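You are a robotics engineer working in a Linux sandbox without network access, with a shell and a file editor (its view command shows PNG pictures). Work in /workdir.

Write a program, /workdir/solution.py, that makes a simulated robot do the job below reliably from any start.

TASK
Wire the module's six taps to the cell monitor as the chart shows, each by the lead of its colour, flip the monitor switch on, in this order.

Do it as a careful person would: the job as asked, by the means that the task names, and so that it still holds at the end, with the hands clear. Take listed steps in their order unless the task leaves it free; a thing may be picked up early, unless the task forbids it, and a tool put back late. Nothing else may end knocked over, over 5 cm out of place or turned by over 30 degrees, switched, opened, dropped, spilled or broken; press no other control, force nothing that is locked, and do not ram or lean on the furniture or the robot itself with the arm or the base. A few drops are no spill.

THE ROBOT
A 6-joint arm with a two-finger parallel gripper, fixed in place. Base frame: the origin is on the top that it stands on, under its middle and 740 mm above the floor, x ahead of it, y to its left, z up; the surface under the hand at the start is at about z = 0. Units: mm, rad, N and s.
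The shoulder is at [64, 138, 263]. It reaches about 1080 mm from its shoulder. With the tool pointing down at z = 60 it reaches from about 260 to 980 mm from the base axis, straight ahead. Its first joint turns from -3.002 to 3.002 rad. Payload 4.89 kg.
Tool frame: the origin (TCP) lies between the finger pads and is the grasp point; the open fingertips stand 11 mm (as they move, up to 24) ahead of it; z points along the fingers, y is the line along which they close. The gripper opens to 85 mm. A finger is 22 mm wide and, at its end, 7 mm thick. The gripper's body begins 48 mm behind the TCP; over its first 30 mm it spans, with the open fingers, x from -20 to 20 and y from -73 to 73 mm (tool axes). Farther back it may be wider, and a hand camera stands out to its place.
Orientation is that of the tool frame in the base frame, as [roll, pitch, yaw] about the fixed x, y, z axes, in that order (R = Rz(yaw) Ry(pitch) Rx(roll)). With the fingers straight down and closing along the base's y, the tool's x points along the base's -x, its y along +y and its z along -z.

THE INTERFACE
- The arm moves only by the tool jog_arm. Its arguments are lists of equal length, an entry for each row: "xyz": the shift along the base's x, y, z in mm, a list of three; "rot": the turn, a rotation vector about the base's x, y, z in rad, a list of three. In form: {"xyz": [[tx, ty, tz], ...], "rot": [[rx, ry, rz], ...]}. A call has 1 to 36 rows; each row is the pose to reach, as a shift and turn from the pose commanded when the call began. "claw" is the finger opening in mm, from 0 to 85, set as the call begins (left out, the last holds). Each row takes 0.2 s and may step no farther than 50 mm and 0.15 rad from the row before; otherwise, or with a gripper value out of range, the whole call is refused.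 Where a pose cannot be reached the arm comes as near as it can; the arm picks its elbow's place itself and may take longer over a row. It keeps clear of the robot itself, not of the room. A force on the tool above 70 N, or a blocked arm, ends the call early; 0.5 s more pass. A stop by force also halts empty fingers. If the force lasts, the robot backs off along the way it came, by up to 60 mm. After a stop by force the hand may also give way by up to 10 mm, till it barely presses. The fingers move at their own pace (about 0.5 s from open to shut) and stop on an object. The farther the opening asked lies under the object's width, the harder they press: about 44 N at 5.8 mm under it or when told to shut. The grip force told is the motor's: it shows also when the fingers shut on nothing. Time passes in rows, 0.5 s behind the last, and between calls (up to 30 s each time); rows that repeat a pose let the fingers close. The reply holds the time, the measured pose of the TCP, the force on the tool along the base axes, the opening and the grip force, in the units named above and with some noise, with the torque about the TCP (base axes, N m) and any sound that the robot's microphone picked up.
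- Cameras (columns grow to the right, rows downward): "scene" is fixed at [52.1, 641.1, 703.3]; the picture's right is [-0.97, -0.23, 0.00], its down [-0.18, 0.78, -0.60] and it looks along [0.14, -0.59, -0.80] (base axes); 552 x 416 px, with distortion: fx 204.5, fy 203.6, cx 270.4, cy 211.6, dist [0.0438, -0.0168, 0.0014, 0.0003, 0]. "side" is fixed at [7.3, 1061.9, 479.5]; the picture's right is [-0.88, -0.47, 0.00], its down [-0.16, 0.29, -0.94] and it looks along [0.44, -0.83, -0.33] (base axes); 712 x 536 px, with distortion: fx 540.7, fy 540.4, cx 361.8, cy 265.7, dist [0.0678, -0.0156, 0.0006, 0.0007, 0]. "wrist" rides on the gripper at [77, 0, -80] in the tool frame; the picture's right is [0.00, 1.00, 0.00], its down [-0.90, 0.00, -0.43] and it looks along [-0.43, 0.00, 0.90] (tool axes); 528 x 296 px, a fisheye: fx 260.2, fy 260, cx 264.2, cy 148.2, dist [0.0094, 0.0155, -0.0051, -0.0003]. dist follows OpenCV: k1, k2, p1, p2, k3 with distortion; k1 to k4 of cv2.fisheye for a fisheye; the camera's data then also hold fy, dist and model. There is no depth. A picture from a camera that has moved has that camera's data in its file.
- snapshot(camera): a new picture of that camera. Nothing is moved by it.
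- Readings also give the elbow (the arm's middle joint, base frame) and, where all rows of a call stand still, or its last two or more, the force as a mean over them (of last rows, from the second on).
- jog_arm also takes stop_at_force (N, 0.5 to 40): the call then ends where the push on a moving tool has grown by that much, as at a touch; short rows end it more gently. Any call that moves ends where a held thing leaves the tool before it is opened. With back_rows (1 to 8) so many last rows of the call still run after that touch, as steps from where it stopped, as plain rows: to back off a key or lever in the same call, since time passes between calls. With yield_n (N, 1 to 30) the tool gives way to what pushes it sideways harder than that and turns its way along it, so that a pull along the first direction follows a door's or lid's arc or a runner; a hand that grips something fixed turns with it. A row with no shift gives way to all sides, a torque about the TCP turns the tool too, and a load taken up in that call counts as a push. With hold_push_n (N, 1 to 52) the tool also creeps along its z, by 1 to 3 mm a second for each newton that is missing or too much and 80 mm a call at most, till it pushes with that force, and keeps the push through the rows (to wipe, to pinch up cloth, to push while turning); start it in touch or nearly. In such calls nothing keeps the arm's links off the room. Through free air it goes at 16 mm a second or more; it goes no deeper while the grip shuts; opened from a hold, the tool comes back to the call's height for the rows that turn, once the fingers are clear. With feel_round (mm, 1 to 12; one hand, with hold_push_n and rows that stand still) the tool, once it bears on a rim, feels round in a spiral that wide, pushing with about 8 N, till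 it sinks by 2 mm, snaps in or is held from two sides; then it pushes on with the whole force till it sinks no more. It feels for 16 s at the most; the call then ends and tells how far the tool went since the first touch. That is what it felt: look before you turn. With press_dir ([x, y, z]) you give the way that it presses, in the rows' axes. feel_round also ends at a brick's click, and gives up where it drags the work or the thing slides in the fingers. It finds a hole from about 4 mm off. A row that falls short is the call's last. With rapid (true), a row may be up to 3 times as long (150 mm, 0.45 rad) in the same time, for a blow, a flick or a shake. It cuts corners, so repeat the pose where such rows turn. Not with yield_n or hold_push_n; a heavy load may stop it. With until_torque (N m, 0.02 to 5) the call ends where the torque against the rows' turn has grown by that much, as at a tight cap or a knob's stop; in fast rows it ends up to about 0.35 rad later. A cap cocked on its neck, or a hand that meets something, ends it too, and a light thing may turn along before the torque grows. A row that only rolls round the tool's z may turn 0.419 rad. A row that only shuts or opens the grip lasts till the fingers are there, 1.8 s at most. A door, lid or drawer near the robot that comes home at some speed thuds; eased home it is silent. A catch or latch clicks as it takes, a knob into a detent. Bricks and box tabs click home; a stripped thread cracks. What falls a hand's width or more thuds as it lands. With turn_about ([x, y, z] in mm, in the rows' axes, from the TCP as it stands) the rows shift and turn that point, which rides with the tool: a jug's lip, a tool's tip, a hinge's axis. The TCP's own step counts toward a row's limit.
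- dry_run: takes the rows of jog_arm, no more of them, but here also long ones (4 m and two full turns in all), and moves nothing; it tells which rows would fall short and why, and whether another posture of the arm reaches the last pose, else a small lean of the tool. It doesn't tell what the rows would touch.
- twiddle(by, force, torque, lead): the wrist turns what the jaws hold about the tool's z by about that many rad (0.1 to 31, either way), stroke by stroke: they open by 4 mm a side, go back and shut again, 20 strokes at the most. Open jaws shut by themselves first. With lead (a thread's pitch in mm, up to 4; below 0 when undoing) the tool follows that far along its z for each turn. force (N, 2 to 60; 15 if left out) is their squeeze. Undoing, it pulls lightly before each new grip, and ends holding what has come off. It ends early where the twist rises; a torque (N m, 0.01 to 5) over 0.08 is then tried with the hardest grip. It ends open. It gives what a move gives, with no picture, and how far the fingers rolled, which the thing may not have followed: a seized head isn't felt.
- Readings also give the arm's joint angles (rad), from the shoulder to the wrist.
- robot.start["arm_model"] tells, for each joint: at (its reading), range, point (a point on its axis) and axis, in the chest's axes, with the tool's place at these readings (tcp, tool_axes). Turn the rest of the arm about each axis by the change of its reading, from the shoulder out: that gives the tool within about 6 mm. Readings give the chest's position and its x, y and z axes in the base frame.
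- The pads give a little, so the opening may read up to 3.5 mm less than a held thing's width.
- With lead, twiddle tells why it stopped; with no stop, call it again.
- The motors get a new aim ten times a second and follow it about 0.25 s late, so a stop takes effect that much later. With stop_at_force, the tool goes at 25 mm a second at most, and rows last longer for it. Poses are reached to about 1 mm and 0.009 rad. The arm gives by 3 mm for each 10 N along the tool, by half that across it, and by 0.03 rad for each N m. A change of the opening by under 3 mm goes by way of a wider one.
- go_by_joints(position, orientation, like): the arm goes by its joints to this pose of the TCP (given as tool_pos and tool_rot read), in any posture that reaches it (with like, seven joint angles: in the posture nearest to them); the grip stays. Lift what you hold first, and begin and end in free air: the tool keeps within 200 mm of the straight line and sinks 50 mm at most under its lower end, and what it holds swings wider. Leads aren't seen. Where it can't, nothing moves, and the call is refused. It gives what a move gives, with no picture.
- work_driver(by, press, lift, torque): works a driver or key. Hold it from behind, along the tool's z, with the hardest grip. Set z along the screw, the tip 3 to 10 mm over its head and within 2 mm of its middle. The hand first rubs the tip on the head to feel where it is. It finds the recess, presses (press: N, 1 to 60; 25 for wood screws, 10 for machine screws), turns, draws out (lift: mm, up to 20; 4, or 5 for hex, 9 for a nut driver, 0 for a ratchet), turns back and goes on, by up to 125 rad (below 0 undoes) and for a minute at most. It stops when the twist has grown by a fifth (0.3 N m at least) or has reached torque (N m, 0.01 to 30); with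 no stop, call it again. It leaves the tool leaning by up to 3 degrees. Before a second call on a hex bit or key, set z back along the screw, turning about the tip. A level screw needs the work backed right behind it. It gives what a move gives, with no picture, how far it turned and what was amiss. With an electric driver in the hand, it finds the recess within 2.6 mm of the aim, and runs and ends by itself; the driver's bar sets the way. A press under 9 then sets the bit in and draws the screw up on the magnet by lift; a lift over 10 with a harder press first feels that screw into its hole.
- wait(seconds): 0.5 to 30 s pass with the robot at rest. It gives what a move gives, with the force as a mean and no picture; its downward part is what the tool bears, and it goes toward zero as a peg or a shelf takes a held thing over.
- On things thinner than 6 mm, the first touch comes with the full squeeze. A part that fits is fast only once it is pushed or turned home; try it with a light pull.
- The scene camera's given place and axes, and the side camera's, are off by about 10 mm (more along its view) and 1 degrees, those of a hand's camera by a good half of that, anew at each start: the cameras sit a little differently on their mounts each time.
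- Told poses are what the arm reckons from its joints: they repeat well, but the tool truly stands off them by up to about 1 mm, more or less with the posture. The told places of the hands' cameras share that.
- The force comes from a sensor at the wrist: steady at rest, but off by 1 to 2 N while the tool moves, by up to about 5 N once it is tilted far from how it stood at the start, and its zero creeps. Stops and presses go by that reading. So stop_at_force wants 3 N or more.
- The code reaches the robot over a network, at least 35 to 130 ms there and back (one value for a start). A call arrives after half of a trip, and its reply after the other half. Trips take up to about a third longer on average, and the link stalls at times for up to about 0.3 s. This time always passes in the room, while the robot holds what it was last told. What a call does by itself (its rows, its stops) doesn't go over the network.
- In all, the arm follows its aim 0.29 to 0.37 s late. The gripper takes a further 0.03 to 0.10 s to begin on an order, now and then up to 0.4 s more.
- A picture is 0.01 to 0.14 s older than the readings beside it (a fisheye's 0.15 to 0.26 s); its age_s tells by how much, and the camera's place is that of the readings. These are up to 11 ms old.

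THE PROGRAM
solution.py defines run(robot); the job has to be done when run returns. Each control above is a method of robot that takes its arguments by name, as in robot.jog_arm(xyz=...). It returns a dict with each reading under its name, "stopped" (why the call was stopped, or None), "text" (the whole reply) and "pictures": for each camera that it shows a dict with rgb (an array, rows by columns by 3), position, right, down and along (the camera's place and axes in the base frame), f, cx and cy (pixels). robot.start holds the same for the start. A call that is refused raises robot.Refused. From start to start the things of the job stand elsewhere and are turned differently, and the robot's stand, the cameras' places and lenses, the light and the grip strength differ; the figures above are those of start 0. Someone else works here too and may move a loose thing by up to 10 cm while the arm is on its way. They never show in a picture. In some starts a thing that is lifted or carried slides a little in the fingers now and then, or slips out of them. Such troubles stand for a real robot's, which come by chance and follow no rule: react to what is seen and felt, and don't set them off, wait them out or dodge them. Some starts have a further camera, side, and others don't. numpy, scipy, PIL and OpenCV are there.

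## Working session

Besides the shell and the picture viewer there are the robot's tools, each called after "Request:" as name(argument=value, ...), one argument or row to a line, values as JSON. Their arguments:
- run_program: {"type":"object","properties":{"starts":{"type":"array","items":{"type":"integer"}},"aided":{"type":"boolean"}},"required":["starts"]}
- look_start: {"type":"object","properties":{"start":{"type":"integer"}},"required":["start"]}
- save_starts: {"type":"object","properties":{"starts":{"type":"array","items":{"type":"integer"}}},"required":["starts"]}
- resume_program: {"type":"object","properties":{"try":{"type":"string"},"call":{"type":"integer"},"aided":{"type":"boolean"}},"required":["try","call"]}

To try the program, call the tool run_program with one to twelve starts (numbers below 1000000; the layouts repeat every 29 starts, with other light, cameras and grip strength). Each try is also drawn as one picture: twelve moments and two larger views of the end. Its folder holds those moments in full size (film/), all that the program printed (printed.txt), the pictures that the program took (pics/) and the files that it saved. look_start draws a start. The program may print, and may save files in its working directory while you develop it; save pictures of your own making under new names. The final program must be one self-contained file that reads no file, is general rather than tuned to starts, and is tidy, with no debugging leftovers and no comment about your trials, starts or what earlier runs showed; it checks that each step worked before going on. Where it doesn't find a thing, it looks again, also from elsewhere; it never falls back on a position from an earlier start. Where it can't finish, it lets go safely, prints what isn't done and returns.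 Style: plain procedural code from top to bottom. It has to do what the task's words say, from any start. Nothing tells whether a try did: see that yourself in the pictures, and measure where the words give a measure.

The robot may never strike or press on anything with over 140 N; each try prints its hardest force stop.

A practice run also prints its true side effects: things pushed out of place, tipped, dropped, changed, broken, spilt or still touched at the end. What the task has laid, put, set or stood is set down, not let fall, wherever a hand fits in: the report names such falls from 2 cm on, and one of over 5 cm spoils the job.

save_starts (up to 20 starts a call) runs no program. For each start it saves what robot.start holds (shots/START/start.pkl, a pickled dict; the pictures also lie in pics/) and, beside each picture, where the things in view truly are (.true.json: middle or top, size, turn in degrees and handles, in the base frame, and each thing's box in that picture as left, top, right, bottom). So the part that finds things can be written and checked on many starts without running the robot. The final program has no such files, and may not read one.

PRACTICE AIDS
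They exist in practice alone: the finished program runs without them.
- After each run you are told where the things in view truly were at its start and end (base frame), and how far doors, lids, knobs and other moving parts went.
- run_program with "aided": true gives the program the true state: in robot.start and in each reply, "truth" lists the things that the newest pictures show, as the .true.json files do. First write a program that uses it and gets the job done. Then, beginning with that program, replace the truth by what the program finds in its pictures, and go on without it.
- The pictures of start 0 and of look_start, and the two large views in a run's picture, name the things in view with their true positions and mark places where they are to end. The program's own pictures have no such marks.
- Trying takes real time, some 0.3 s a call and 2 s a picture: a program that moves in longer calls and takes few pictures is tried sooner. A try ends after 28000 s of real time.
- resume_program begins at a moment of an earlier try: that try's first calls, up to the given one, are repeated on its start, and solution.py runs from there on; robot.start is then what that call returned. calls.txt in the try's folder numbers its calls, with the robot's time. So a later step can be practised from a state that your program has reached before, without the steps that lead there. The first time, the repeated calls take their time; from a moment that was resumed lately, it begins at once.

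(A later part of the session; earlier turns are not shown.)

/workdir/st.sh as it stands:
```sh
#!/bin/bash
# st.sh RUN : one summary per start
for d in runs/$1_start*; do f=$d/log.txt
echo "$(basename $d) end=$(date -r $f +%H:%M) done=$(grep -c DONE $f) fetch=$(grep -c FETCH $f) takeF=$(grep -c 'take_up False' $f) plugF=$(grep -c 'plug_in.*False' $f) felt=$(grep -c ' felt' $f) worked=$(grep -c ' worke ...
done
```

```bash
cd /workdir; ./st.sh 044 2>&1 | head -80; wc -l src/*.py
```

```text
044_start174 end=14:18 done=1 fetch=0 takeF=0 plugF=0 felt=0 worked=1 noroute=0 oor=0 
044_start175 end=14:25 done=1 fetch=1 takeF=0 plugF=1 felt=3 worked=4 noroute=1 oor=0 
044_start176 end=14:23 done=1 fetch=3 takeF=0 plugF=0 felt=0 worked=1 noroute=0 oor=0 
044_start177 end=14:19 done=1 fetch=1 takeF=0 plugF=0 felt=1 worked=3 noroute=0 oor=0 
044_start178 end=15:05 done=0 fetch=1 takeF=0 plugF=8 felt=2 worked=78 noroute=1 oor=0 [861 1761s] Unfinished: dev time limit
044_start180 end=14:43 done=1 fetch=5 takeF=2 plugF=2 felt=2 worked=2 noroute=16 oor=5 
044_start181 end=14:23 done=1 fetch=2 takeF=0 plugF=1 felt=2 worked=6 noroute=0 oor=0 
044_start183 end=14:49 done=1 fetch=3 takeF=1 plugF=6 felt=10 worked=58 noroute=5 oor=1 
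044_start185 end=14:20 done=1 fetch=2 takeF=0 plugF=0 felt=0 worked=1 noroute=0 oor=0 
044_start193 end=14:21 done=1 fetch=1 takeF=0 plugF=0 felt=1 worked=3 noroute=1 oor=0 
044_start197 end=14:29 done=1 fetch=2 takeF=3 plugF=2 felt=2 worked=7 noroute=12 oor=0 
044_start201 end=14:29 done=1 fetch=3 takeF=1 plugF=2 felt=1 worked=2 noroute=0 oor=0 
   25 src/dev_tools.py
  253 src/p1_head.py
  148 src/p2_move.py
   63 src/p3_see.py
  164 src/p4_fixture.py
  160 src/p5_plugs.py
  127 src/p6_plan.py
  371 src/p7_handle.py
  115 src/p8_finish.py
   19 src/t1.py
   63 src/t2.py
 1508 total
```

```bash
cd /workdir; ls runs/044_start178/ | head -30; cut -c1-200 runs/044_start178/log.txt | tail -120
```

```text
calls.txt
film
film.png
log.txt
pics
printed.txt
shots.pkl
solution.py
[567 1115s] search green [([-41.0, -223.6, -15.5], 0.88)] truth 
[571 1121s]  hover ([-40.7, -223.6, -13.1], 0.85, 'd', 19, 'ypr', [0.0, 7.0, 0.0], 'cost', 6.5, '', '')
[573 1127s]    ground 9.1 9.3
[574 1128s]    ground 9.1 9.3
[579 1136s]  take_up True gap 11.2
[581 1161s]    drawn [-149.01  309.12   95.  ] 0.0
[586 1168s]    before [-18.9  -0.   -0.4] F [-1.  1.  1.] gap 11.2 
[587 1171s]    pushed [-9.8 -0.3  0.9] F [-4.  1.  1.] gap 11.2 
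[588 1188s]    felt [-8.8  2.7 -3.3] F [-5. -2. -0.] gap 11.2 
[590 1191s]    worked [-8.   1.6 -1.6] F [-19.   0.   4.] gap 11.2 
[591 1192s]    worked [-7.8  1.5 -1.4] F [-18.  -0.   0.] gap 11.2 
[592 1194s]    worked [-7.5  1.7 -1.1] F [-19.  -1.  -4.] gap 11.2 
[593 1196s]    worked [-7.4  2.   0.7] F [-19.  -1.  -6.] gap 11.2 
[594 1198s]    worked [-7.2  1.8  2.8] F [-19.  -2.  -6.] gap 11.2 
[595 1199s]    worked [-7.   1.8  4.8] F [-22.   0.  -4.] gap 11.2 
[596 1201s]    worked [-7.2  1.7  4.5] F [-18.   2.   1.] gap 11.2 
[597 1203s]    worked [-7.1  1.8  4.4] F [-19.   1.   3.] gap 11.2 
[598 1204s]    worked [-7.3  1.3  3. ] F [-20.   2.   6.] gap 11.2 
[599 1206s]    worked [-7.8  1.5  0.8] F [-20.   1.   6.] gap 11.2 
[600 1208s]    worked [-7.9  1.  -0.8] F [-19.   1.   6.] gap 11.2 
[601 1210s]    worked [-8.   1.2 -2.7] F [-17.  -1.   5.] gap 11.2 
[602 1211s]    worked [-8.1  1.3 -5. ] F [-19.   1.   6.] gap 11.2 
[603 1214s]  plug_in ('module', 5) False roll 0
[610 1242s]  set_down [ -63.1 -187.6    1.9]
[625 1259s]    follow 0.76911294 [-3.45 -3.98 -0.13 -0.93] [-3.45 -3.98 -0.   -0.93] False
[628 1261s] search green [([-53.0, -189.1, -0.8], 0.88)] truth 
[632 1267s]  hover ([-53.0, -189.0, 3.5], 0.84, 'd', 22, 'ypr', [0.0, 3.0, 0.0], 'cost', 0.9, '', '')
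[634 1272s]    ground 9.1 9.8
[635 1274s]    ground 9.1 9.8
[640 1281s]  take_up True gap 11.2
[642 1306s]    drawn [-149.01  309.12   95.  ] 0.0
[647 1313s]    before [-18.9  -1.2  -0.1] F [-1.  1.  0.] gap 11.2 
[648 1316s]    pushed [-3.8 -0.6  0.2] F [-3.  1. -1.] gap 11.2 
[649 1318s]    worked [-3.1 -0.8  0.9] F [-18.   2.   4.] gap 11.2 
[650 1320s]    worked [-3.3 -0.9  0.1] F [-20.   3.   6.] gap 11.2 
[651 1321s]    worked [-3.1 -1.3 -1.8] F [-19.   2.   7.] gap 11.2 
[652 1323s]    worked [-3.2 -1.3 -4.3] F [-16.   1.   6.] gap 11.2 
[653 1325s]    worked [-3.  -1.4 -6.2] F [-18.  -1.   6.] gap 11.2 
[654 1326s]    worked [-2.9 -1.2 -7.7] F [-21.   0.   6.] gap 11.2 
[655 1328s]    worked [-2.7 -1.3 -7.4] F [-16.  -0.   2.] gap 11.2 
[656 1330s]    worked [-1.9 -1.2 -5.5] F [-18.  -2.   2.] gap 11.2 
[657 1332s]    worked [-1.3 -1.6 -4.4] F [-17.  -0.  -0.] gap 11.2 
[658 1333s]    worked [-1.1 -1.1 -3.6] F [-19.   1.  -2.] gap 11.2 
[659 1335s]    worked [-0.9 -0.7 -2. ] F [-18.   0.  -5.] gap 11.2 
[660 1337s]    worked [-0.7 -0.5 -0.4] F [-18.   0.  -5.] gap 11.2 
[661 1338s]    worked [-0.6 -0.4  1.6] F [-18.  -0.  -5.] gap 11.2 
[662 1341s]  plug_in ('module', 5) False roll 0
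[669 1369s]  set_down [ -84.8 -160.9    3.5]
[684 1386s]    follow 0.7674234 [-0.42 -6.91 -0.13  0.07] [ 4.21 -1.27  0.5  -0.  ] True
[690 1390s] search green [([-84.1, -164.4, 17.6], 0.89)] truth 
[694 1396s]  hover ([-83.8, -164.0, 22.6], 0.83, 'd', 22, 'ypr', [0.0, 3.0, 0.0], 'cost', 1.2, '', '')
[696 1401s]    ground 9.1 9.7
[697 1402s]    ground 9.1 9.7
[702 1410s]  take_up True gap 11.2
[704 1434s]    drawn [-149.01  309.12   95.  ] 0.0
[709 1441s]    before [-19.1   0.3   1. ] F [-1.  1. -0.] gap 11.2 
[710 1444s]    pushed [-7.3 -0.4  0.8] F [-4.  1.  1.] gap 11.2 
[711 1446s]    worked [-6.4 -0.2  1.6] F [-18.   3.   5.] gap 11.2 
[712 1447s]    worked [-6.6 -0.5  0.5] F [-20.   3.   6.] gap 11.2 
[713 1449s]    worked [-6.5 -1.  -1.6] F [-18.   2.   6.] gap 11.2 
[714 1451s]    worked [-6.4 -0.9 -3.5] F [-20.   1.   6.] gap 11.2 
[715 1452s]    worked [-6.4 -0.9 -5.1] F [-19.   3.   6.] gap 11.2 
[716 1454s]    worked [-6.3 -0.7 -7.3] F [-17.   1.   6.] gap 11.2 
[717 1456s]    worked [-6.  -0.9 -6.8] F [-16.   0.   2.] gap 11.2 
[718 1458s]    worked [-5.  -1.1 -4.6] F [-16.   0.   1.] gap 11.2 
[719 1459s]    worked [-4.9 -0.8 -3.6] F [-18.  -2.  -1.] gap 11.2 
[720 1461s]    worked [-4.5 -1.  -2.8] F [-19.  -1.  -4.] gap 11.2 
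[721 1463s]    worked [-4.5 -0.5 -1.8] F [-19.  -1.  -5.] gap 11.2 
[722 1464s]    worked [-4.3 -0.1  0.8] F [-19.  -0.  -5.] gap 11.2 
[723 1466s]    worked [-4.1 -0.4  2.5] F [-22.   1.  -4.] gap 11.2 
[724 1468s]  plug_in ('module', 5) False roll 0
[731 1495s]  set_down [ -95.3 -136.3   -7.4]
[746 1511s]    follow 0.7577492 [-4.63 -5.65 -0.13  0.07] [-4.63 -5.65  0.    0.07] False
[755 1518s] search green [([-92.1, -138.9, 1.8], 0.88)] truth 
[762 1528s]  hover ([-90.2, -138.9, 6.6], 0.77, 'd', 19, 'ypr', [0.0, 7.0, 0.0], 'cost', 2.3, '', '')
[764 1533s]    ground 8.9 11.0
[765 1534s]    ground 8.9 11.0
[770 1542s]  take_up True gap 11.5
[772 1564s]    drawn [-149.01  309.12   95.  ] 0.0
[777 1572s]    before [-19.3  -0.   -0.3] F [-1.  1.  0.] gap 11.5 
[778 1574s]    pushed [-7.2  0.2  0.3] F [-2.  1. -0.] gap 11.5 
[779 1576s]    worked [-6.1  0.1  1.5] F [-19.   2.   4.] gap 11.5 
[780 1578s]    worked [-6.2 -0.   0.8] F [-20.   3.   6.] gap 11.5 
[781 1579s]    worked [-6.  -0.2 -1.3] F [-19.   2.   6.] gap 11.5 
[782 1581s]    worked [-6.2 -0.1 -3.5] F [-19.   2.   6.] gap 11.5 
[783 1583s]    worked [-6.  -0.4 -5.9] F [-19.   2.   6.] gap 11.5 
[784 1584s]    worked [-5.7 -0.5 -7.6] F [-20.   3.   6.] gap 11.5 
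[785 1586s]    worked [-5.4 -0.5 -6.9] F [-18.   1.   2.] gap 11.5 
[786 1588s]    worked [-5.  -0.7 -5.8] F [-17.  -0.   1.] gap 11.5 
[787 1590s]    worked [-4.4 -0.5 -3.9] F [-16.  -1.  -0.] gap 11.5 
[788 1591s]    worked [-4.1 -0.4 -3. ] F [-19.  -0.  -2.] gap 11.5 
[789 1593s]    worked [-3.9  0.3 -1.4] F [-19.  -1.  -6.] gap 11.5 
[790 1595s]    worked [-3.8  0.3 -0.1] F [-20.   1.  -5.] gap 11.5 
[791 1596s]    worked [-3.8  0.6  1.8] F [-18.  -0.  -6.] gap 11.5 
[792 1599s]  plug_in ('module', 5) False roll 0
[799 1628s]  set_down [ -70.2 -181.9    6.6]
[814 1644s]    follow 0.76878893 [-0.65 -5.16 -0.13  0.07] [-0.65 -5.16  0.    0.07] False
[820 1649s] search green [([-63.3, -185.4, 23.8], 0.88)] truth 
[824 1655s]  hover ([-63.2, -184.8, 28.1], 0.77, 'd', 22, 'ypr', [-0.0, 3.0, 0.0], 'cost', 1.3, '', '')
[826 1660s]    ground 8.9 9.2
[827 1662s]    ground 8.9 9.2
[831 1668s]  take_up True gap 11.2
[833 1693s]    drawn [-149.01  309.12   95.  ] 0.0
[838 1700s]    before [-18.9  -0.1  -0.2] F [-1.  1.  0.] gap 11.2 
[839 1703s]    pushed [-5.2  0.4  0.4] F [-4.  1.  0.] gap 11.2 
[840 1704s]    worked [-4.6  0.3  0.8] F [-19.   2.   4.] gap 11.2 
[841 1706s]    worked [-4.6 -0.  -0.6] F [-19.   3.   6.] gap 11.2 
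[842 1708s]    worked [-4.8 -0.3 -1.9] F [-17.   2.   6.] gap 11.2 
[843 1710s]    worked [-4.5 -0.5 -4.3] F [-17.   1.   6.] gap 11.2 
[844 1712s]    worked [-4.7 -0.8 -5.7] F [-18.  -1.   6.] gap 11.2 
[845 1713s]    worked [-4.5 -0.5 -7.5] F [-19.  -0.   6.] gap 11.2 
[846 1715s]    worked [-4.4 -0.7 -7.4] F [-17.   0.   3.] gap 11.2 
[847 1717s]    worked [-3.7 -0.7 -5.7] F [-17.   0.   1.] gap 11.2 
[848 1718s]    worked [-3.  -0.7 -3.8] F [-18.  -2.   0.] gap 11.2 
[849 1720s]    worked [-2.7 -0.6 -3.2] F [-16.  -0.  -2.] gap 11.2 
[850 1722s]    worked [-2.5 -0.4 -2.2] F [-18.   1.  -4.] gap 11.2 
[851 1723s]    worked [-2.4 -0.2 -0.2] F [-18.   0.  -5.] gap 11.2 
[852 1725s]    worked [-2.3  0.2  1.5] F [-18.   1.  -5.] gap 11.2 
[853 1727s]  plug_in ('module', 5) False roll 0
[861 1761s] Unfinished: dev time limit
```

```bash
cd /workdir; grep -v "worked" runs/044_start178/log.txt | cut -c1-220 | head -150
```

```text
[24 31s] monitor [ 304.14 -548.17   50.13   -1.57] [  0.   250.23  49.79]
[28 37s] search black [([-58.6, 416.7, -89.4], 0.85), ([-97.9, 416.4, -88.3], 0.82)] truth 
[28 37s]  LIFT ('module', 0)
[31 41s]  hover ([-58.5, 417.7, -89.0], 0.81, 'd', 26, 'ypr', [0.0, -20.0, -4.0], 'cost', 11.0, '', '')
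[33 46s]    ground 8.1 8.2
[38 54s]  take_up True gap 11.5
[40 80s]    aloft [ 10.06 349.62 680.  ] [-90.45   0.     0.  ] True
[42 94s]    aloft [-55.    45.23 680.  ] [-1.57  0.    0.  ] True
[51 106s]    before [-19.8  -0.   -0.2] F [-1. -0.  1.] gap 11.2 
[52 110s]    pushed [-2.6  0.3 -0.4] F [-1. -1.  1.] gap 11.2 
[53 111s]    home -1.1 0.1 False 41.0
[55 115s]    drift [0.3 0.2 0.4 0.  0.  0. ]
[55 115s]  plug_in ('module', 0) True roll 0
[58 119s] search black [([-94.1, 73.0, -53.9], 0.87)] truth 
[65 129s]  hover ([-96.3, 78.8, -55.0], 0.91, 'd', 22, 'ypr', [0.0, 3.0, 0.0], 'cost', 1.9, '', '')
[67 135s]    ground 0.5 0.7
[72 142s]  take_up True gap 11.5
[74 152s]    drawn [-149.01  -58.89   95.  ] 0.0
[79 160s]    before [-18.8  -0.4   0.4] F [-0. -0. -0.] gap 11.5 
[79 160s]  FAULT fall ('monitor', 0)
[84 167s]    pushed [-17.9  -0.4  14. ] F [-0. -0. -1.] gap 0.0 
[86 170s]    drift [ 0.1 -0.5  0.5  0.  -0.1 -0. ]
[89 173s]    contrast [inf]
[92 176s]    contrast [inf]
[95 179s]    contrast [inf]
[102 196s]    drift [-0.4 -0.  -0.4 -0.1  0.1 -0. ]
[102 196s]  REGRIP ('monitor', 0) 0.0 False 16.1
[102 196s]  plug_in ('monitor', 0) False roll 0
[118 214s]    follow 0.7929503 [-11.18  -2.39  -0.13  -0.43] [-11.18  -2.39   0.    -0.43] False
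[121 216s] search black [([-18.9, 77.9, -8.3], 0.87)] truth 
[124 220s]  hover ([-22.5, 80.0, -7.6], 0.83, 'd', 24, 'ypr', [0.0, 12.0, 0.0], 'cost', 2.2, '', '')
[126 226s]    ground 0.5 0.4
[129 231s]  take_up True gap 11.5
[131 242s]    drawn [-149.01  -58.89   95.  ] 0.0
[136 249s]    before [-19.6   0.5   0.4] F [-1.  0. -1.] gap 11.5 
[137 253s]    pushed [-1.8  0.1  1. ] F [-2. -0. -0.] gap 11.5 
[138 254s]    home -1.6 0.1 False 40.3
[140 257s]    drift [-0.1  0.1  0.2  0.   0.   0. ]
[140 257s]  plug_in ('monitor', 0) True roll 0
[143 262s] search brown [([45.3, 419.3, -89.4], 0.82), ([85.3, 420.4, -89.4], 0.8)] truth 
[147 268s]  hover ([86.2, 420.0, -88.8], 0.83, 'd', 22, 'ypr', [0.0, 0.0, 0.0], 'cost', 4.3, '', '')
[149 273s]    ground 8.3 6.8
[154 280s]  take_up True gap 11.5
[157 286s]    before [-19.    0.2   0.1] F [-1.  0. -0.] gap 11.5 
[158 290s]    pushed [-1.2 -0.   0.9] F [-2.  0. -0.] gap 11.5 
[159 291s]    home -1.8 0.0 False 40.5
[161 295s]    drift [-0.2 -0.3  0.   0.   0.   0. ]
[161 295s]  plug_in ('module', 1) True roll 0
[164 299s] search brown [([63.2, 433.2, -25.5], 0.81)] truth 
[168 304s]  hover ([63.6, 433.4, -25.0], 0.82, 'd', 22, 'ypr', [0.0, 3.0, 0.0], 'cost', 13.3, '', '')
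[170 310s]    ground 8.2 8.9
[174 316s]  take_up True gap 11.2
[176 347s]    drawn [-149.01 -160.89   95.  ] 0.0
[181 355s]    before [-19.5   0.3   0. ] F [-1.  0.  0.] gap 11.2 
[182 358s]    pushed [-2.2 -0.1 -0.5] F [-2.  0. -1.] gap 11.2 
[183 360s]    home -1.5 -0.0 False 40.5
[185 363s]    drift [ 0.6  0.2 -0.2  0.   0.   0. ]
[185 363s]  plug_in ('monitor', 1) True roll 0
[188 367s] search red [([13.5, 417.4, -88.3], 0.92), ([-26.2, 417.3, -89.4], 0.92)] truth 
[192 373s]  hover ([13.7, 417.6, -88.8], 0.91, 'd', 22, 'ypr', [0.0, -2.0, 0.0], 'cost', 2.3, '', '')
[194 378s]    ground 8.0 6.8
[199 386s]  take_up True gap 11.2
[204 394s]    before [-18.8  -0.3   0.2] F [-0.  0. -0.] gap 11.2 
[205 398s]    pushed [-1.4 -0.2  0. ] F [-2.  0. -0.] gap 11.2 
[206 399s]    home -2.3 -0.1 False 41.3
[208 402s]    drift [-0.4  0.3  0.7  0.   0.   0. ]
[208 402s]  plug_in ('module', 2) True roll 0
[211 406s] search red [([-18.8, 456.9, 30.5], 0.93)] truth 
[222 423s]  hover ([-18.6, 456.7, 29.9], 0.91, 'd', 22, 'ypr', [0.0, 3.0, 0.0], 'cost', 13.4, '', 'FLIP')
[224 428s]    ground 7.9 7.9
[229 436s]  take_up True gap 11.5
[231 461s]    drawn [-228.48  -60.78   95.  ] 0.0
[234 466s]    before [-19.    0.2   0.3] F [-1.  0. -0.] gap 11.2 
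[235 470s]    pushed [-0.4 -0.2  0.2] F [-2. -0. -1.] gap 11.2 
[236 471s]    home -1.9 0.1 False 40.6
[238 474s]    drift [-0.1  0.6 -0.5  0.   0.1 -0. ]
[238 474s]  plug_in ('monitor', 2) True roll 0
[254 498s] search orange [([-6.6, -164.7, 91.4], 0.91), ([33.6, -163.6, 91.4], 0.91)] truth 
[258 503s]  hover ([32.7, -162.7, 92.0], 0.91, 'd', 22, 'ypr', [-0.0, 3.0, 0.0], 'cost', 2.5, '', '')
[260 509s]    ground 9.1 10.6
[261 510s]    ground 9.1 10.6
[266 518s]  take_up True gap 11.5
[271 527s]    before [-18.7   0.3   0.7] F [-1.  1. -0.] gap 11.5 
[272 530s]    pushed [ 0.4 -0.3  1.3] F [-2.  0.  0.] gap 11.5 
[273 532s]    home -2.3 -0.0 False 40.7
[275 535s]    drift [ 0.8  0.2 -0.2  0.   0.   0. ]
[275 535s]  plug_in ('monitor', 3) True roll 0
[278 540s] search orange [([11.7, -177.4, 29.3], 0.92)] truth 
[282 545s]  hover ([11.4, -176.9, 30.5], 0.9, 'd', 22, 'ypr', [0.0, 0.0, 0.0], 'cost', 13.1, '', '')
[284 550s]    ground 8.9 7.5
[285 551s]    ground 8.9 7.5
[290 559s]  take_up True gap 11.2
[293 588s]    drawn [-93.06 389.01  95.  ] 14.999999999999998
[298 596s]    before [-19.4   0.2  -0. ] F [-1.  0.  0.] gap 11.2 
[298 596s]  FAULT stuck ('module', 3)
[303 605s]    pushed [-8.1 -0.5 14. ] F [-1.  0. -0.] gap 0.0 
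[305 608s]    drift [-0.7  0.  -0.1  0.5 -0.3  0.2]
[308 611s]    contrast [6.75]
[311 613s]    contrast [6.5]
[314 616s]    contrast [7.0]
[319 628s]  REGRIP ('module', 3) 6.5 True 11.2
[321 632s]    home -1.9 0.2 False 40.9
[323 635s]    drift [ 0.1  0.8 -0.3  0.   0.5 -0.1]
[326 638s]    contrast [-0.75]
[326 638s]  plug_in ('module', 3) True roll 0
[329 641s] search yellow [([-38.8, -164.9, 90.8], 0.91), ([-78.5, -166.5, 92.7], 0.9)] truth 
[333 647s]  hover ([-38.9, -165.1, 90.7], 0.89, 'd', 22, 'ypr', [-12.0, 7.0, 0.0], 'cost', 4.4, '', '')
[335 652s]    ground 9.0 7.7
[336 654s]    ground 9.0 7.7
[341 661s]  take_up True gap 11.5
[346 669s]    before [-19.6   0.1  -0. ] F [-1. -0. -0.] gap 11.5 
[347 672s]    pushed [ 0.3 -0.   0.3] F [-3. -0. -0.] gap 11.5 
[348 674s]    home -2.6 0.3 False 40.5
[350 677s]    drift [ 0.2 -0.  -0.  -0.1 -0.  -0. ]
[350 677s]  plug_in ('monitor', 4) True roll 0
[353 681s] search yellow [([-58.1, -192.9, -51.2], 0.92)] truth 
[357 689s]  hover ([-58.5, -193.1, -51.3], 0.9, 'd', 19, 'ypr', [0.0, 3.0, 0.0], 'cost', 14.0, '', '')
[359 694s]    ground 9.0 8.5
[360 696s]    ground 9.1 8.5
[365 703s]  take_up True gap 11.5
[367 729s]    drawn [-121.24  350.04   95.  ] 14.999999999999998
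[372 735s]    before [-19.7   0.1   0. ] F [-1.  0.  0.] gap 11.5 
[373 739s]    pushed [-0.4 -0.5  0.7] F [-2. -0.  0.] gap 11.5 
[374 740s]    home -2.0 -0.0 False 40.7
[376 744s]    drift [ 0.4  1.3 -0.5  0.   0.3  0.5]
[376 744s]  plug_in ('module', 4) True roll 0
[379 749s] search green [([65.7, -162.7, 91.4], 0.88), ([105.6, -161.6, 91.4], 0.87)] truth 
[383 754s]  hover ([65.4, -162.9, 91.4], 0.85, 'd', 22, 'ypr', [0.0, 7.0, 0.0], 'cost', 2.7, '', '')
[385 760s]    ground 8.9 7.6
[386 761s]    ground 8.9 7.6
[391 769s]  take_up True gap 11.5
[396 777s]    before [-18.5   0.3   0.3] F [-1.  0.  0.] gap 11.5 
[397 781s]    pushed [-0.2 -0.2  1.1] F [-2.  0. -0.] gap 11.5 
[398 782s]    home -2.1 0.0 False 40.7
[400 786s]    drift [ 0.1 -0.4 -0.3  0.   0.   0. ]
[400 786s]  plug_in ('monitor', 5) True roll 0
[403 790s] search green [([114.8, -162.7, 47.7], 0.87)] truth 
[407 796s]  hover ([115.2, -162.4, 47.7], 0.84, 'd', 26, 'ypr', [0.0, 12.0, -8.0], 'cost', 9.6, '', '')
[409 801s]    ground 8.8 8.5
[410 802s]    ground 8.8 8.5
[415 810s]  take_up True gap 11.2
[417 819s]     ['stopped in row 11: the held thing left the tool; the commanded pose is now the measured on']
[417 819s]    no route [-121.2  316.     0. ] [95.   -0.03  0.21  0.26]
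[417 819s]    drawn [  48.01 -107.46  196.4 ] -2.8243198615218406
[417 819s]  plug_in ('module', 5) False roll -3
[433 836s]    follow 0.76949835 [-11.18  -2.39  -0.13  -0.43] [-11.18  -2.39   0.    -0.43] False
[467 874s] DRY (row 11: the arm would meet the robot's body; short by 4.0 mm and 0.052 rad; another postu
[470 882s] search green [] truth 
[476 918s]    drift [-0.6  0.6 -0.9  0.1  0.1  0.2]
[476 918s]  REGRIP ('monitor', 5) 0.0 False 16.8
```

```bash
cd /workdir; cat src/p1_head.py src/p2_move.py
```

```text
"""Wire the module's six taps to the cell monitor, then turn the monitor's switch on.

A pose is [x, y, z, yaw, pitch, roll]: the TCP in the base frame, the heading of a plug between
the fingers, the hand's lean back toward its camera, and its roll about that plug.
A frame is [x, y, z, yaw]: for a panel, the middle of its socket row and the way into it; for a
plug, the place where its pin leaves its body and the way that the pin points.
"""
import re
from types import SimpleNamespace

import cv2
import numpy as np
from scipy.ndimage import distance_transform_edt
from scipy.optimize import least_squares
from scipy.sparse.csgraph import dijkstra
from scipy.spatial.transform import Rotation

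# The chart: lead n joins tap Tn to input Cn. Seen from the front, the taps stand in this order.
COLOURS = ("black", "brown", "red", "orange", "yellow", "green")
TAP_ORDER = (0, 2, 4, 1, 3, 5)
HUES = (None, 22, 0, 20, 45, 135)

# Sizes of the parts, in mm.
SOCKET_Y = 85.0 - 34.0 * np.arange(6)
SOCKET_Z = 50.0
RING_RADIUS = {"monitor": 12.0, "module": 10.0}
MODULE_Y = 250.0
MONITOR_TOP, MODULE_TOP, KNOB_TOP = 125.0, 108.0, 152.0
KNOB = np.array([39.5, -55.0])
KNOB_OFF, KNOB_ON = np.radians(33.0), np.radians(-35.0)
BODY, PIN, CONE, RADIUS = 26.0, 14.0, 10.0, 6.0
CABLE_RADIUS, CABLE_REACH, CABLE_STEP = 2.5, 410.0, 6.0
TIP = 24.5
MAT = 8.0
HOVER = 70.0
HANG = 650.0
AWKWARD = 14.0
STANDOFF = 5.0
RELEASE = 16.0
SNAG, PUSH = 8.0, 15.0
GIVE = 0.4
TRAVEL_COST = np.array([1, 1, 1, 80, 150, 150])
HANGING_POINT = np.array([60.0, 0.0, 30.0])
CAMERA = np.array([77.0, 0.0, -80.0])
SHOULDER = np.array([60.0, 0.0, 263.0])
MAST = np.array([-87.0, -165.0])

# A plug's outline in its frame, as points and the way inward, each x + iy: front, flanks, cone and cable.
OUTLINE = np.array([[y * 1j, -1] for y in np.linspace(-4.5, 4.5, 6)]
                   + [[x + y * side * 1j, -side * 1j] for side in (-1, 1) for x, y in (
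                       (-2, 6), (-7, 6), (-11, 6), (-15, 6), (-19, 6), (-23, 6), (-29, 4.2), (-32, 3.5),
                       (-35, 2.7), (-38, 2.4), (-41, 2.4), (-44, 2.4))])
MATCH = 0.55
SOFT = 0.08

# Where to look for the leads, in the monitor's frame.
SEARCH_SPOTS = [(-40, 440), (-40, -190), (-110, 330), (-110, 130), (-110, -70), (-40, 580), (-40, -330),
                (-200, 440), (-200, -190), (100, 480), (-240, 130)]

# Where to let down a hanging plug, from its lead's tap: on the mat beyond the module, or before the monitor.
FAR_LANDING, NEAR_LANDING = (-35.0, 280.0), (-115.0, -290.0)

# Solids as [x from, x to, y from, y to, z from, z to].
STAND = [-120, 150, -215, 130, 68, 100]
MONITOR = [[0, 168, -110, 110, 0, MONITOR_TOP], [24, 55, -70, -40, MONITOR_TOP, 134]]
MODULE = [[0, 23, -105, 105, 0, 88], [23, 180, -92, 92, 0, 120]]
BASE_PLATE = [-8, 190, -122, 368, 0, 12]
CHART_AND_BIN = [[130, 330, -520, -130, 0, 60], [160, 330, -520, -130, 60, 140], [200, 330, -520, -130, 140, 290],
                 [-120, 130, -640, -450, 0, 110]]
HAND = [[-19.5, 19.5, -65, 65, -103, -48], [-34, 34, -34, 34, -240, -103], [-53, -20, -16, 16, -121, -83],
        [66, 100, -14, 14, -120, -80]]

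# The links of the shut fingers as [half depth, half width, z from, z to].
LINKS = [[14.5, 24, -20, -10], [15.5, 34, -30, -20], [17.5, 46, -48, -30]]


class Unfinished(Exception):
    """A step that could not be done."""


# ---------------------------------------------------------------- geometry

def unit(angle):
    """Level unit vectors with these headings."""
    return np.stack([np.cos(angle), np.sin(angle), np.zeros_like(angle)], -1)


def spin(angle):
    return Rotation.from_euler("z", angle).as_matrix()


def wrap(angle):
    return (angle + np.pi) % (2 * np.pi) - np.pi


def dot(a, b):
    return np.sum(a * b, -1)


def place(frame, x, y, z=0.0):
    """Base coordinates of points given along a frame's axes, with z as their height."""
    local = np.stack(np.broadcast_arrays(x, y, z), -1)
    return local @ spin(frame[3]).T + [frame[0], frame[1], 0.0]


def local(frame, points):
    """The reverse of place."""
    return (points - np.array([frame[0], frame[1], 0.0])) @ spin(frame[3])


def carried(frame, old, new):
    """A frame or pose that has gone along with another frame from old to new."""
    return np.r_[place(new, *local(old, frame[:3])), frame[3] + new[3] - old[3], frame[4:]]


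def axes(poses):
    """The tool's axes, as columns, at these poses."""
    angles = poses[..., [3, 5, 4]] * [1, 1, -1]
    matrix = Rotation.from_euler("ZXY", angles.reshape(-1, 3)).as_matrix()
    return matrix.reshape(poses.shape[:-1] + (3, 3)) * [-1, 1, -1]


def poses_with(points, held_at, yaw, pitch, roll):
    """The poses that bring the tool's point held_at onto these points."""
    angles = np.stack(np.broadcast_arrays(yaw, pitch, roll), -1).astype(float)
    poses = np.concatenate([np.zeros_like(angles), angles], -1)
    poses[..., :3] = points - dot(axes(poses), np.asarray(held_at, float)[..., None, :])
    return poses


def shifted(poses, by):
    return poses + np.r_[by, 0.0, 0.0, 0.0]


def backed(poses, by):
    """Poses drawn back along the fingers."""
    return np.concatenate([poses[..., :3] - by * axes(poses)[..., 2], poses[..., 3:]], -1)


def grid(*values):
    """Every combination of these values, as one flat array for each."""
    return [part.ravel() for part in np.meshgrid(*values, indexing="ij")]


def solid(limits, frame=(0.0, 0.0, 0.0, 0.0)):
    """A box in a frame, as its middle, axes and half sizes."""
    limits = np.reshape(limits, (3, 2)).astype(float)
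    return place(frame, *limits.mean(1)), spin(frame[3]), np.diff(limits)[:, 0] / 2


def hand_parts(opening):
    pad, finger = opening / 2 + 7, opening / 2 + 13.5
    links = [[-x, x, -min(y + opening / 2, 73), min(y + opening / 2, 73), z0, z1] for x, y, z0, z1 in LINKS]
    return [[-11, 11, -pad, pad, 0, TIP], [-12, 12, -finger, finger, -10, TIP - 3]] + links + HAND


def clearance(poses, parts, solids):
    """For each pose, the least gap up to 20 mm between the hand's parts and the solids, by separating axes."""
    if not len(poses):
        return np.zeros(0)
    limits = np.reshape(parts, (-1, 3, 2))
    halves = np.diff(limits)[..., 0] / 2
    tool = axes(poses)
    middles = poses[:, None, :3] + limits.mean(2) @ tool.transpose(0, 2, 1)
    gaps = np.full(len(poses), 20.0)
    for middle, frame, half in solids:
        offsets = (middles - middle) @ frame
        pose, part = np.nonzero((abs(offsets) - half).max(-1) < np.linalg.norm(halves, axis=1) + 20)
        own = (frame.T @ tool[pose]).transpose(0, 2, 1)
        fixed = np.broadcast_to(np.eye(3), own.shape)
        crossed = np.cross(own[:, :, None], fixed[:, None]).reshape(-1, 9, 3) + 1e-9
        ways = np.concatenate([own, fixed, crossed / np.linalg.norm(crossed, axis=-1, keepdims=True)], 1)
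        apart = (abs(dot(ways, offsets[pose, part, None])) - abs(ways) @ half
                 - dot(abs(ways @ own.transpose(0, 2, 1)), halves[part, None]))
        np.minimum.at(gaps, pose, apart.max(1))
    return gaps


def to_segment(points, start, end):
    span = end - start
    share = np.clip(dot(points - start, span) / (dot(span, span) + 1e-9), 0, 1)
    return np.linalg.norm(points - start - share[:, None] * span, axis=-1)


def distance(points, solids):
    """How far these points are from the nearest of the solids."""
    gaps = [np.linalg.norm(np.maximum(abs((points - middle) @ frame) - half, 0), axis=-1) for middle, frame, half in solids]
    return np.min(gaps, 0) if gaps else np.full(points.shape[:-1], np.inf)


def slack(job, poses):
    """For each pose, about how many mm the arm has to spare before it meets itself, the bench or a joint's end."""
    tool = axes(poses)
    along = tool[:, :, 2]
    wrist = poses[:, :3] - 242 * along
    radius = np.maximum(np.linalg.norm((wrist - SHOULDER)[:, :2], axis=1), 135)
    first = np.arctan2(wrist[:, 1], wrist[:, 0] - SHOULDER[0]) - np.arcsin(134 / radius)
    ahead, aside = unit(first), unit(first + np.pi / 2)
    link = np.cross(aside, along)
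    link /= np.linalg.norm(link, axis=-1, keepdims=True)
    knuckle = wrist + (-100 if job.flipped else 100) * link
    out, up = dot(knuckle - SHOULDER, ahead), knuckle[:, 2] - SHOULDER[2]
    span = np.hypot(out, up)
    bend = np.arccos(np.clip((span ** 2 - 425 ** 2 - 392 ** 2) / (2 * 425 * 392), -1, 1))
    second = np.arctan2(out, up) - np.arctan2(392 * np.sin(bend), 425 + 392 * np.cos(bend))
    fourth = second + bend - np.arctan2(link[:, 2], -dot(link, ahead)) - np.pi * job.flipped
    last = np.arctan2(dot(tool[:, :, 0], np.cross(along, link)), dot(tool[:, :, 0], link))
    last = first - poses[:, 3] + wrap(last - first + poses[:, 3]) + np.pi * job.flipped
    root = SHOULDER + 138 * aside
    elbow = root + 425 * (np.sin(second)[:, None] * ahead + np.cos(second)[:, None] * [0, 0, 1])
    body, lens, foot = wrist + 160 * along, poses[:, :3] + tool @ [85, 0, -100], SHOULDER - [0, 0, 160]
    forearm = distance(knuckle - np.multiply.outer([0, 70, 140], aside), bench_solids(job)).min(0)
    chain = [point[:, :2] for point in (elbow, elbow - 131 * aside, knuckle - 131 * aside, knuckle - 140 * aside)]
    return np.min([800 - span, 200 * (fourth + 1.12), 200 * (3.02 - abs(last)), 200 * (first + 2.2),
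                   to_segment(knuckle, root, elbow) - 140, to_segment(wrist - 42 * along, root, elbow) - 110,
                   knuckle[:, 2] - (215 if job.flipped else 140), forearm - 58,
                   to_segment(body, SHOULDER, root) - 150, to_segment(body, foot, SHOULDER) - 160,
                   to_segment(lens, root, elbow) - 105, to_segment(lens, foot, SHOULDER) - 110,
                   *[to_segment(MAST, start, end) - 94 for start, end in zip(chain, chain[1:])],
                   clearance(poses, hand_parts(16), [solid(STAND)]) - 1], 0)


def in_posture(job, flipped):
    """The job as it would be with the wrist flipped or not. Flipped, the arm folds less near its own base."""
    return SimpleNamespace(**{**vars(job), "flipped": flipped})


def bench_solids(job):
    """The module, the monitor and what else stands on the bench."""
    if not job.panels:
        return []
    monitor, module = job.panels["monitor"], job.panels["module"]
    bar = np.r_[place(monitor, *KNOB), monitor[3] + KNOB_OFF]
    return ([solid(box, monitor) for box in MONITOR + [BASE_PLATE] + CHART_AND_BIN]
            + [solid(box, module) for box in MODULE] + [solid([-18, 18, -6, 6, MONITOR_TOP, KNOB_TOP + 1], bar)])


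def plug_solid(frame):
    return solid([-BODY - CONE / 2, 0, -5, 5, frame[2] - 4.5, frame[2] + 4.5], frame)


def socket_frame(job, socket):
    """The frame of a plug that is home in this socket, a pair of a panel's name and a lead's number."""
    name, lead = socket
    panel = job.panels[name]
    column = lead if name == "monitor" else TAP_ORDER.index(lead)
    return np.r_[place(panel, 0.0, SOCKET_Y[column], panel[2]), panel[3]]


def obstacles(job):
    return bench_solids(job) + [plug_solid(socket_frame(job, socket)) for socket in job.seated]


# ---------------------------------------------------------------- motion

def measured(job, reply):
    """The pose that a reply tells, with its yaw counted on from the commanded one."""
    tool = Rotation.from_euler("xyz", reply["tool_rot"]).as_matrix() * [-1, 1, -1]
    yaw, roll, pitch = Rotation.from_matrix(tool).as_euler("ZXY")
    return np.r_[reply["tool_pos"], job.pose[3] + wrap(yaw - job.pose[3]), -pitch, roll]


def rows_through(start, stops, step):
    """Poses at most a step apart from the start through the stops, with a rest at each stop."""
    rows = []
    for stop in stops:
        change = stop - start
        count = int(np.ceil(max(np.linalg.norm(change[:3]) / step, np.linalg.norm(change[3:]) / 0.12)))
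        if count:
            rows += [start + change * (k + 1) / count for k in range(count)] + [stop] * 2
        start = stop
    return np.array(rows or [start])


def as_jog(start, rows):
    """Rows as shifts and turns from the start."""
    turns = Rotation.from_matrix(axes(rows) @ axes(start).T).as_rotvec()
    for k in range(1, len(turns)):
        other = turns[k] * (1 - 2 * np.pi / (np.linalg.norm(turns[k]) + 1e-9))
        if np.linalg.norm(other - turns[k - 1]) < np.linalg.norm(turns[k] - turns[k - 1]):
            turns[k] = other
    return {"xyz": (rows[:, :3] - start[:3]).tolist(), "rot": turns.tolist()}


def move(job, *stops, step=40.0, rest=1, **options):
    """Go straight through the stops. The last reply is returned; job.arrived tells how it ended."""
    rows = rows_through(job.pose, stops, step)
    rows = np.vstack([rows[:-1]] + [stops[-1]] * (rest - 1)) if len(rows) > 1 else np.repeat(rows, rest, 0)
    while len(rows):
        too_far = np.flatnonzero(np.linalg.norm(rows[:, 3:] - job.pose[3:], axis=1) > 2.4)
        count = min(36, len(rows), *too_far[:1])
        reply = job.robot.jog_arm(**as_jog(job.pose, rows[:count]), **options)
        job.pose, rows = rows[count - 1], rows[count:]
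        job.heard.update(re.findall(r"\w+", " ".join(re.findall(r"^heard.*", reply["text"], re.MULTILINE))))
        job.arrived = not reply["stopped"] and "out of reach" not in reply["text"]
        if not job.arrived or "hold_push_n" in options:
            job.pose = measured(job, reply)
            break
    job.reading = reply
    return reply


def grip(job, opening):
    """Set the fingers and return the gap that they come to."""
    job.opening = max(opening, 12)
    return move(job, job.pose, rest=4, claw=opening)["finger_gap"]


def within_reach(job, stops):
    """Ask the arm whether it can pass through these stops."""
    rows = rows_through(job.pose, stops, 60.0)
    rows = rows[np.unique(np.linspace(0, len(rows) - 1, 36).round().astype(int))]
    try:
        return "short" not in job.robot.dry_run(**as_jog(job.pose, rows))["text"]
    except job.robot.Refused:
        return False


def route(job, goal, hold, wary):
    """The shortest clear way to the goal through random poses, as its stops, or None."""
    ends, solids, random = np.array([job.pose, goal]), obstacles(job), np.random.default_rng(wary)

    def gaps(poses):
        hand = clearance(poses, hand_parts(job.opening), solids)
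        return np.minimum(hand, clearance(poses, hold.parts, solids + [solid(STAND)])) if hold else hand

    end_gaps, end_slacks = gaps(ends), slack(job, ends)
    anchor = hold.anchor if hold else goal[:3]
    tether = max(hold.reach, *np.linalg.norm(ends[:, :3] - anchor, axis=1) + 20) if hold else np.inf

    def clear(poses):
        offsets = poses[:, None] - ends
        away = np.maximum(np.linalg.norm(offsets * TRAVEL_COST, axis=2) - 25, 0)
        height = np.min(ends[:, 2] - 1 + np.linalg.norm(offsets[..., :2], axis=2), 1).clip(None, 100)
        spare = np.min(np.minimum(end_slacks - 1, 2) + 0.04 * wary * away, 1).clip(None, 2 + 6 * wary)
        room = np.min(np.minimum(end_gaps - 0.5, 12 - 4 * wary) + 0.3 / 3 ** wary * away, 1).clip(None, 12)
        return ((poses[:, 2] > height) & (np.linalg.norm(poses[:, :3] - anchor, axis=1) < tether)
                & (slack(job, poses) > spare) & (gaps(poses) > room))

    if clear(rows_through(job.pose, [goal], 8.0)).all():
        return [goal]
    nodes = ends[0] + random.uniform(-0.4, 1.4, (2000, 1)).clip(0, 1) * (ends[1] - ends[0])
    nodes[:, 2] += random.exponential(60, 2000)
    nodes += random.normal(0, [110, 110, 0, 0.4, 0.25, 0.35], (2000, 6)) * random.uniform(0, 1, (2000, 1)) ** 2
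    nodes = np.vstack([backed(ends, rise) for rise in (35, 70, 105)] + [nodes])
    nodes = np.vstack([ends, nodes[clear(nodes)][:130 + 60 * wary]])
    a, b = np.triu_indices(len(nodes), 1)
    for share in (0.5, 0.2, 0.8):
        keep = clear(nodes[a] + share * (nodes[b] - nodes[a]))
        a, b = a[keep], b[keep]
    lengths = np.full((len(nodes), len(nodes)), np.inf)
    lengths[a, b] = lengths[b, a] = np.linalg.norm((nodes[a] - nodes[b]) * TRAVEL_COST, axis=1) + 30
    checked = set()
    for _ in range(1000):
        parents, path = dijkstra(lengths, indices=1, return_predecessors=True)[1], [0]
        if parents[0] < 0:
            return None
        while path[-1] != 1:
            path.append(parents[path[-1]])
        for a, b in set(zip(path, path[1:])) - checked:
            checked.add((a, b))
            if not clear(rows_through(nodes[a], [nodes[b]], 8.0)).all():
                lengths[a, b] = lengths[b, a] = np.inf
        if np.isfinite(lengths[path[:-1], path[1:]]).all():
            return list(nodes[path[1:]])
    return None


def travel(job, goal, then=(), hold=None, **options):
    """Go to the goal by a clear way, provided that the poses 'then' can be reached from there."""
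    for wary in range(3):
        stops = route(job, goal, hold, wary)
        if stops and within_reach(job, stops + list(then)):
            move(job, *stops, step=25.0 if hold else 40.0, rest=2, **options)
            return job.arrived
    return False


def tool_at(job, joints):
    """The tool's position and orientation at these joint angles."""
    model = job.robot.start["arm_model"]
    position, tool = np.array(model["tcp"]), Rotation.from_matrix(np.transpose(model["tool_axes"]))
    for point, axis, change in list(zip(model["point"], model["axis"], joints - model["at"]))[::-1]:
        turn = Rotation.from_rotvec(np.multiply(axis, change))
        position, tool = point + turn.apply(position - point), turn * tool
    return {"position": (position + [0, 0, SHOULDER[2]]).tolist(), "orientation": tool.as_euler("xyz").tolist()}


def set_wrist(job, flipped):
    """Flip the wrist, or flip it back, high above the module and the monitor. Tells whether it is as asked."""
    if job.flipped != flipped:
        middle = place(job.panels["monitor"], 60.0, MODULE_Y / 2) - SHOULDER
        plain = np.array([np.arctan2(middle[1], middle[0]) - 0.35, 0.1, 0, 2.05, 2.15, np.pi / 2, -0.8])
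        path = np.linspace(plain, plain + np.pi * np.array([0, 0, 0, 0, -1, -1, 1]), 6)[::1 if flipped else -1]
        if travel(job, np.r_[tool_at(job, path[0])["position"], plain[0] - plain[6], 0, 0]):
            for joints in path[1:]:
                job.reading = job.robot.go_by_joints(**tool_at(job, joints), like=joints.tolist())
            job.pose, job.flipped = measured(job, job.reading), job.reading["joint angles"][5] < 0
    return job.flipped == flipped
```

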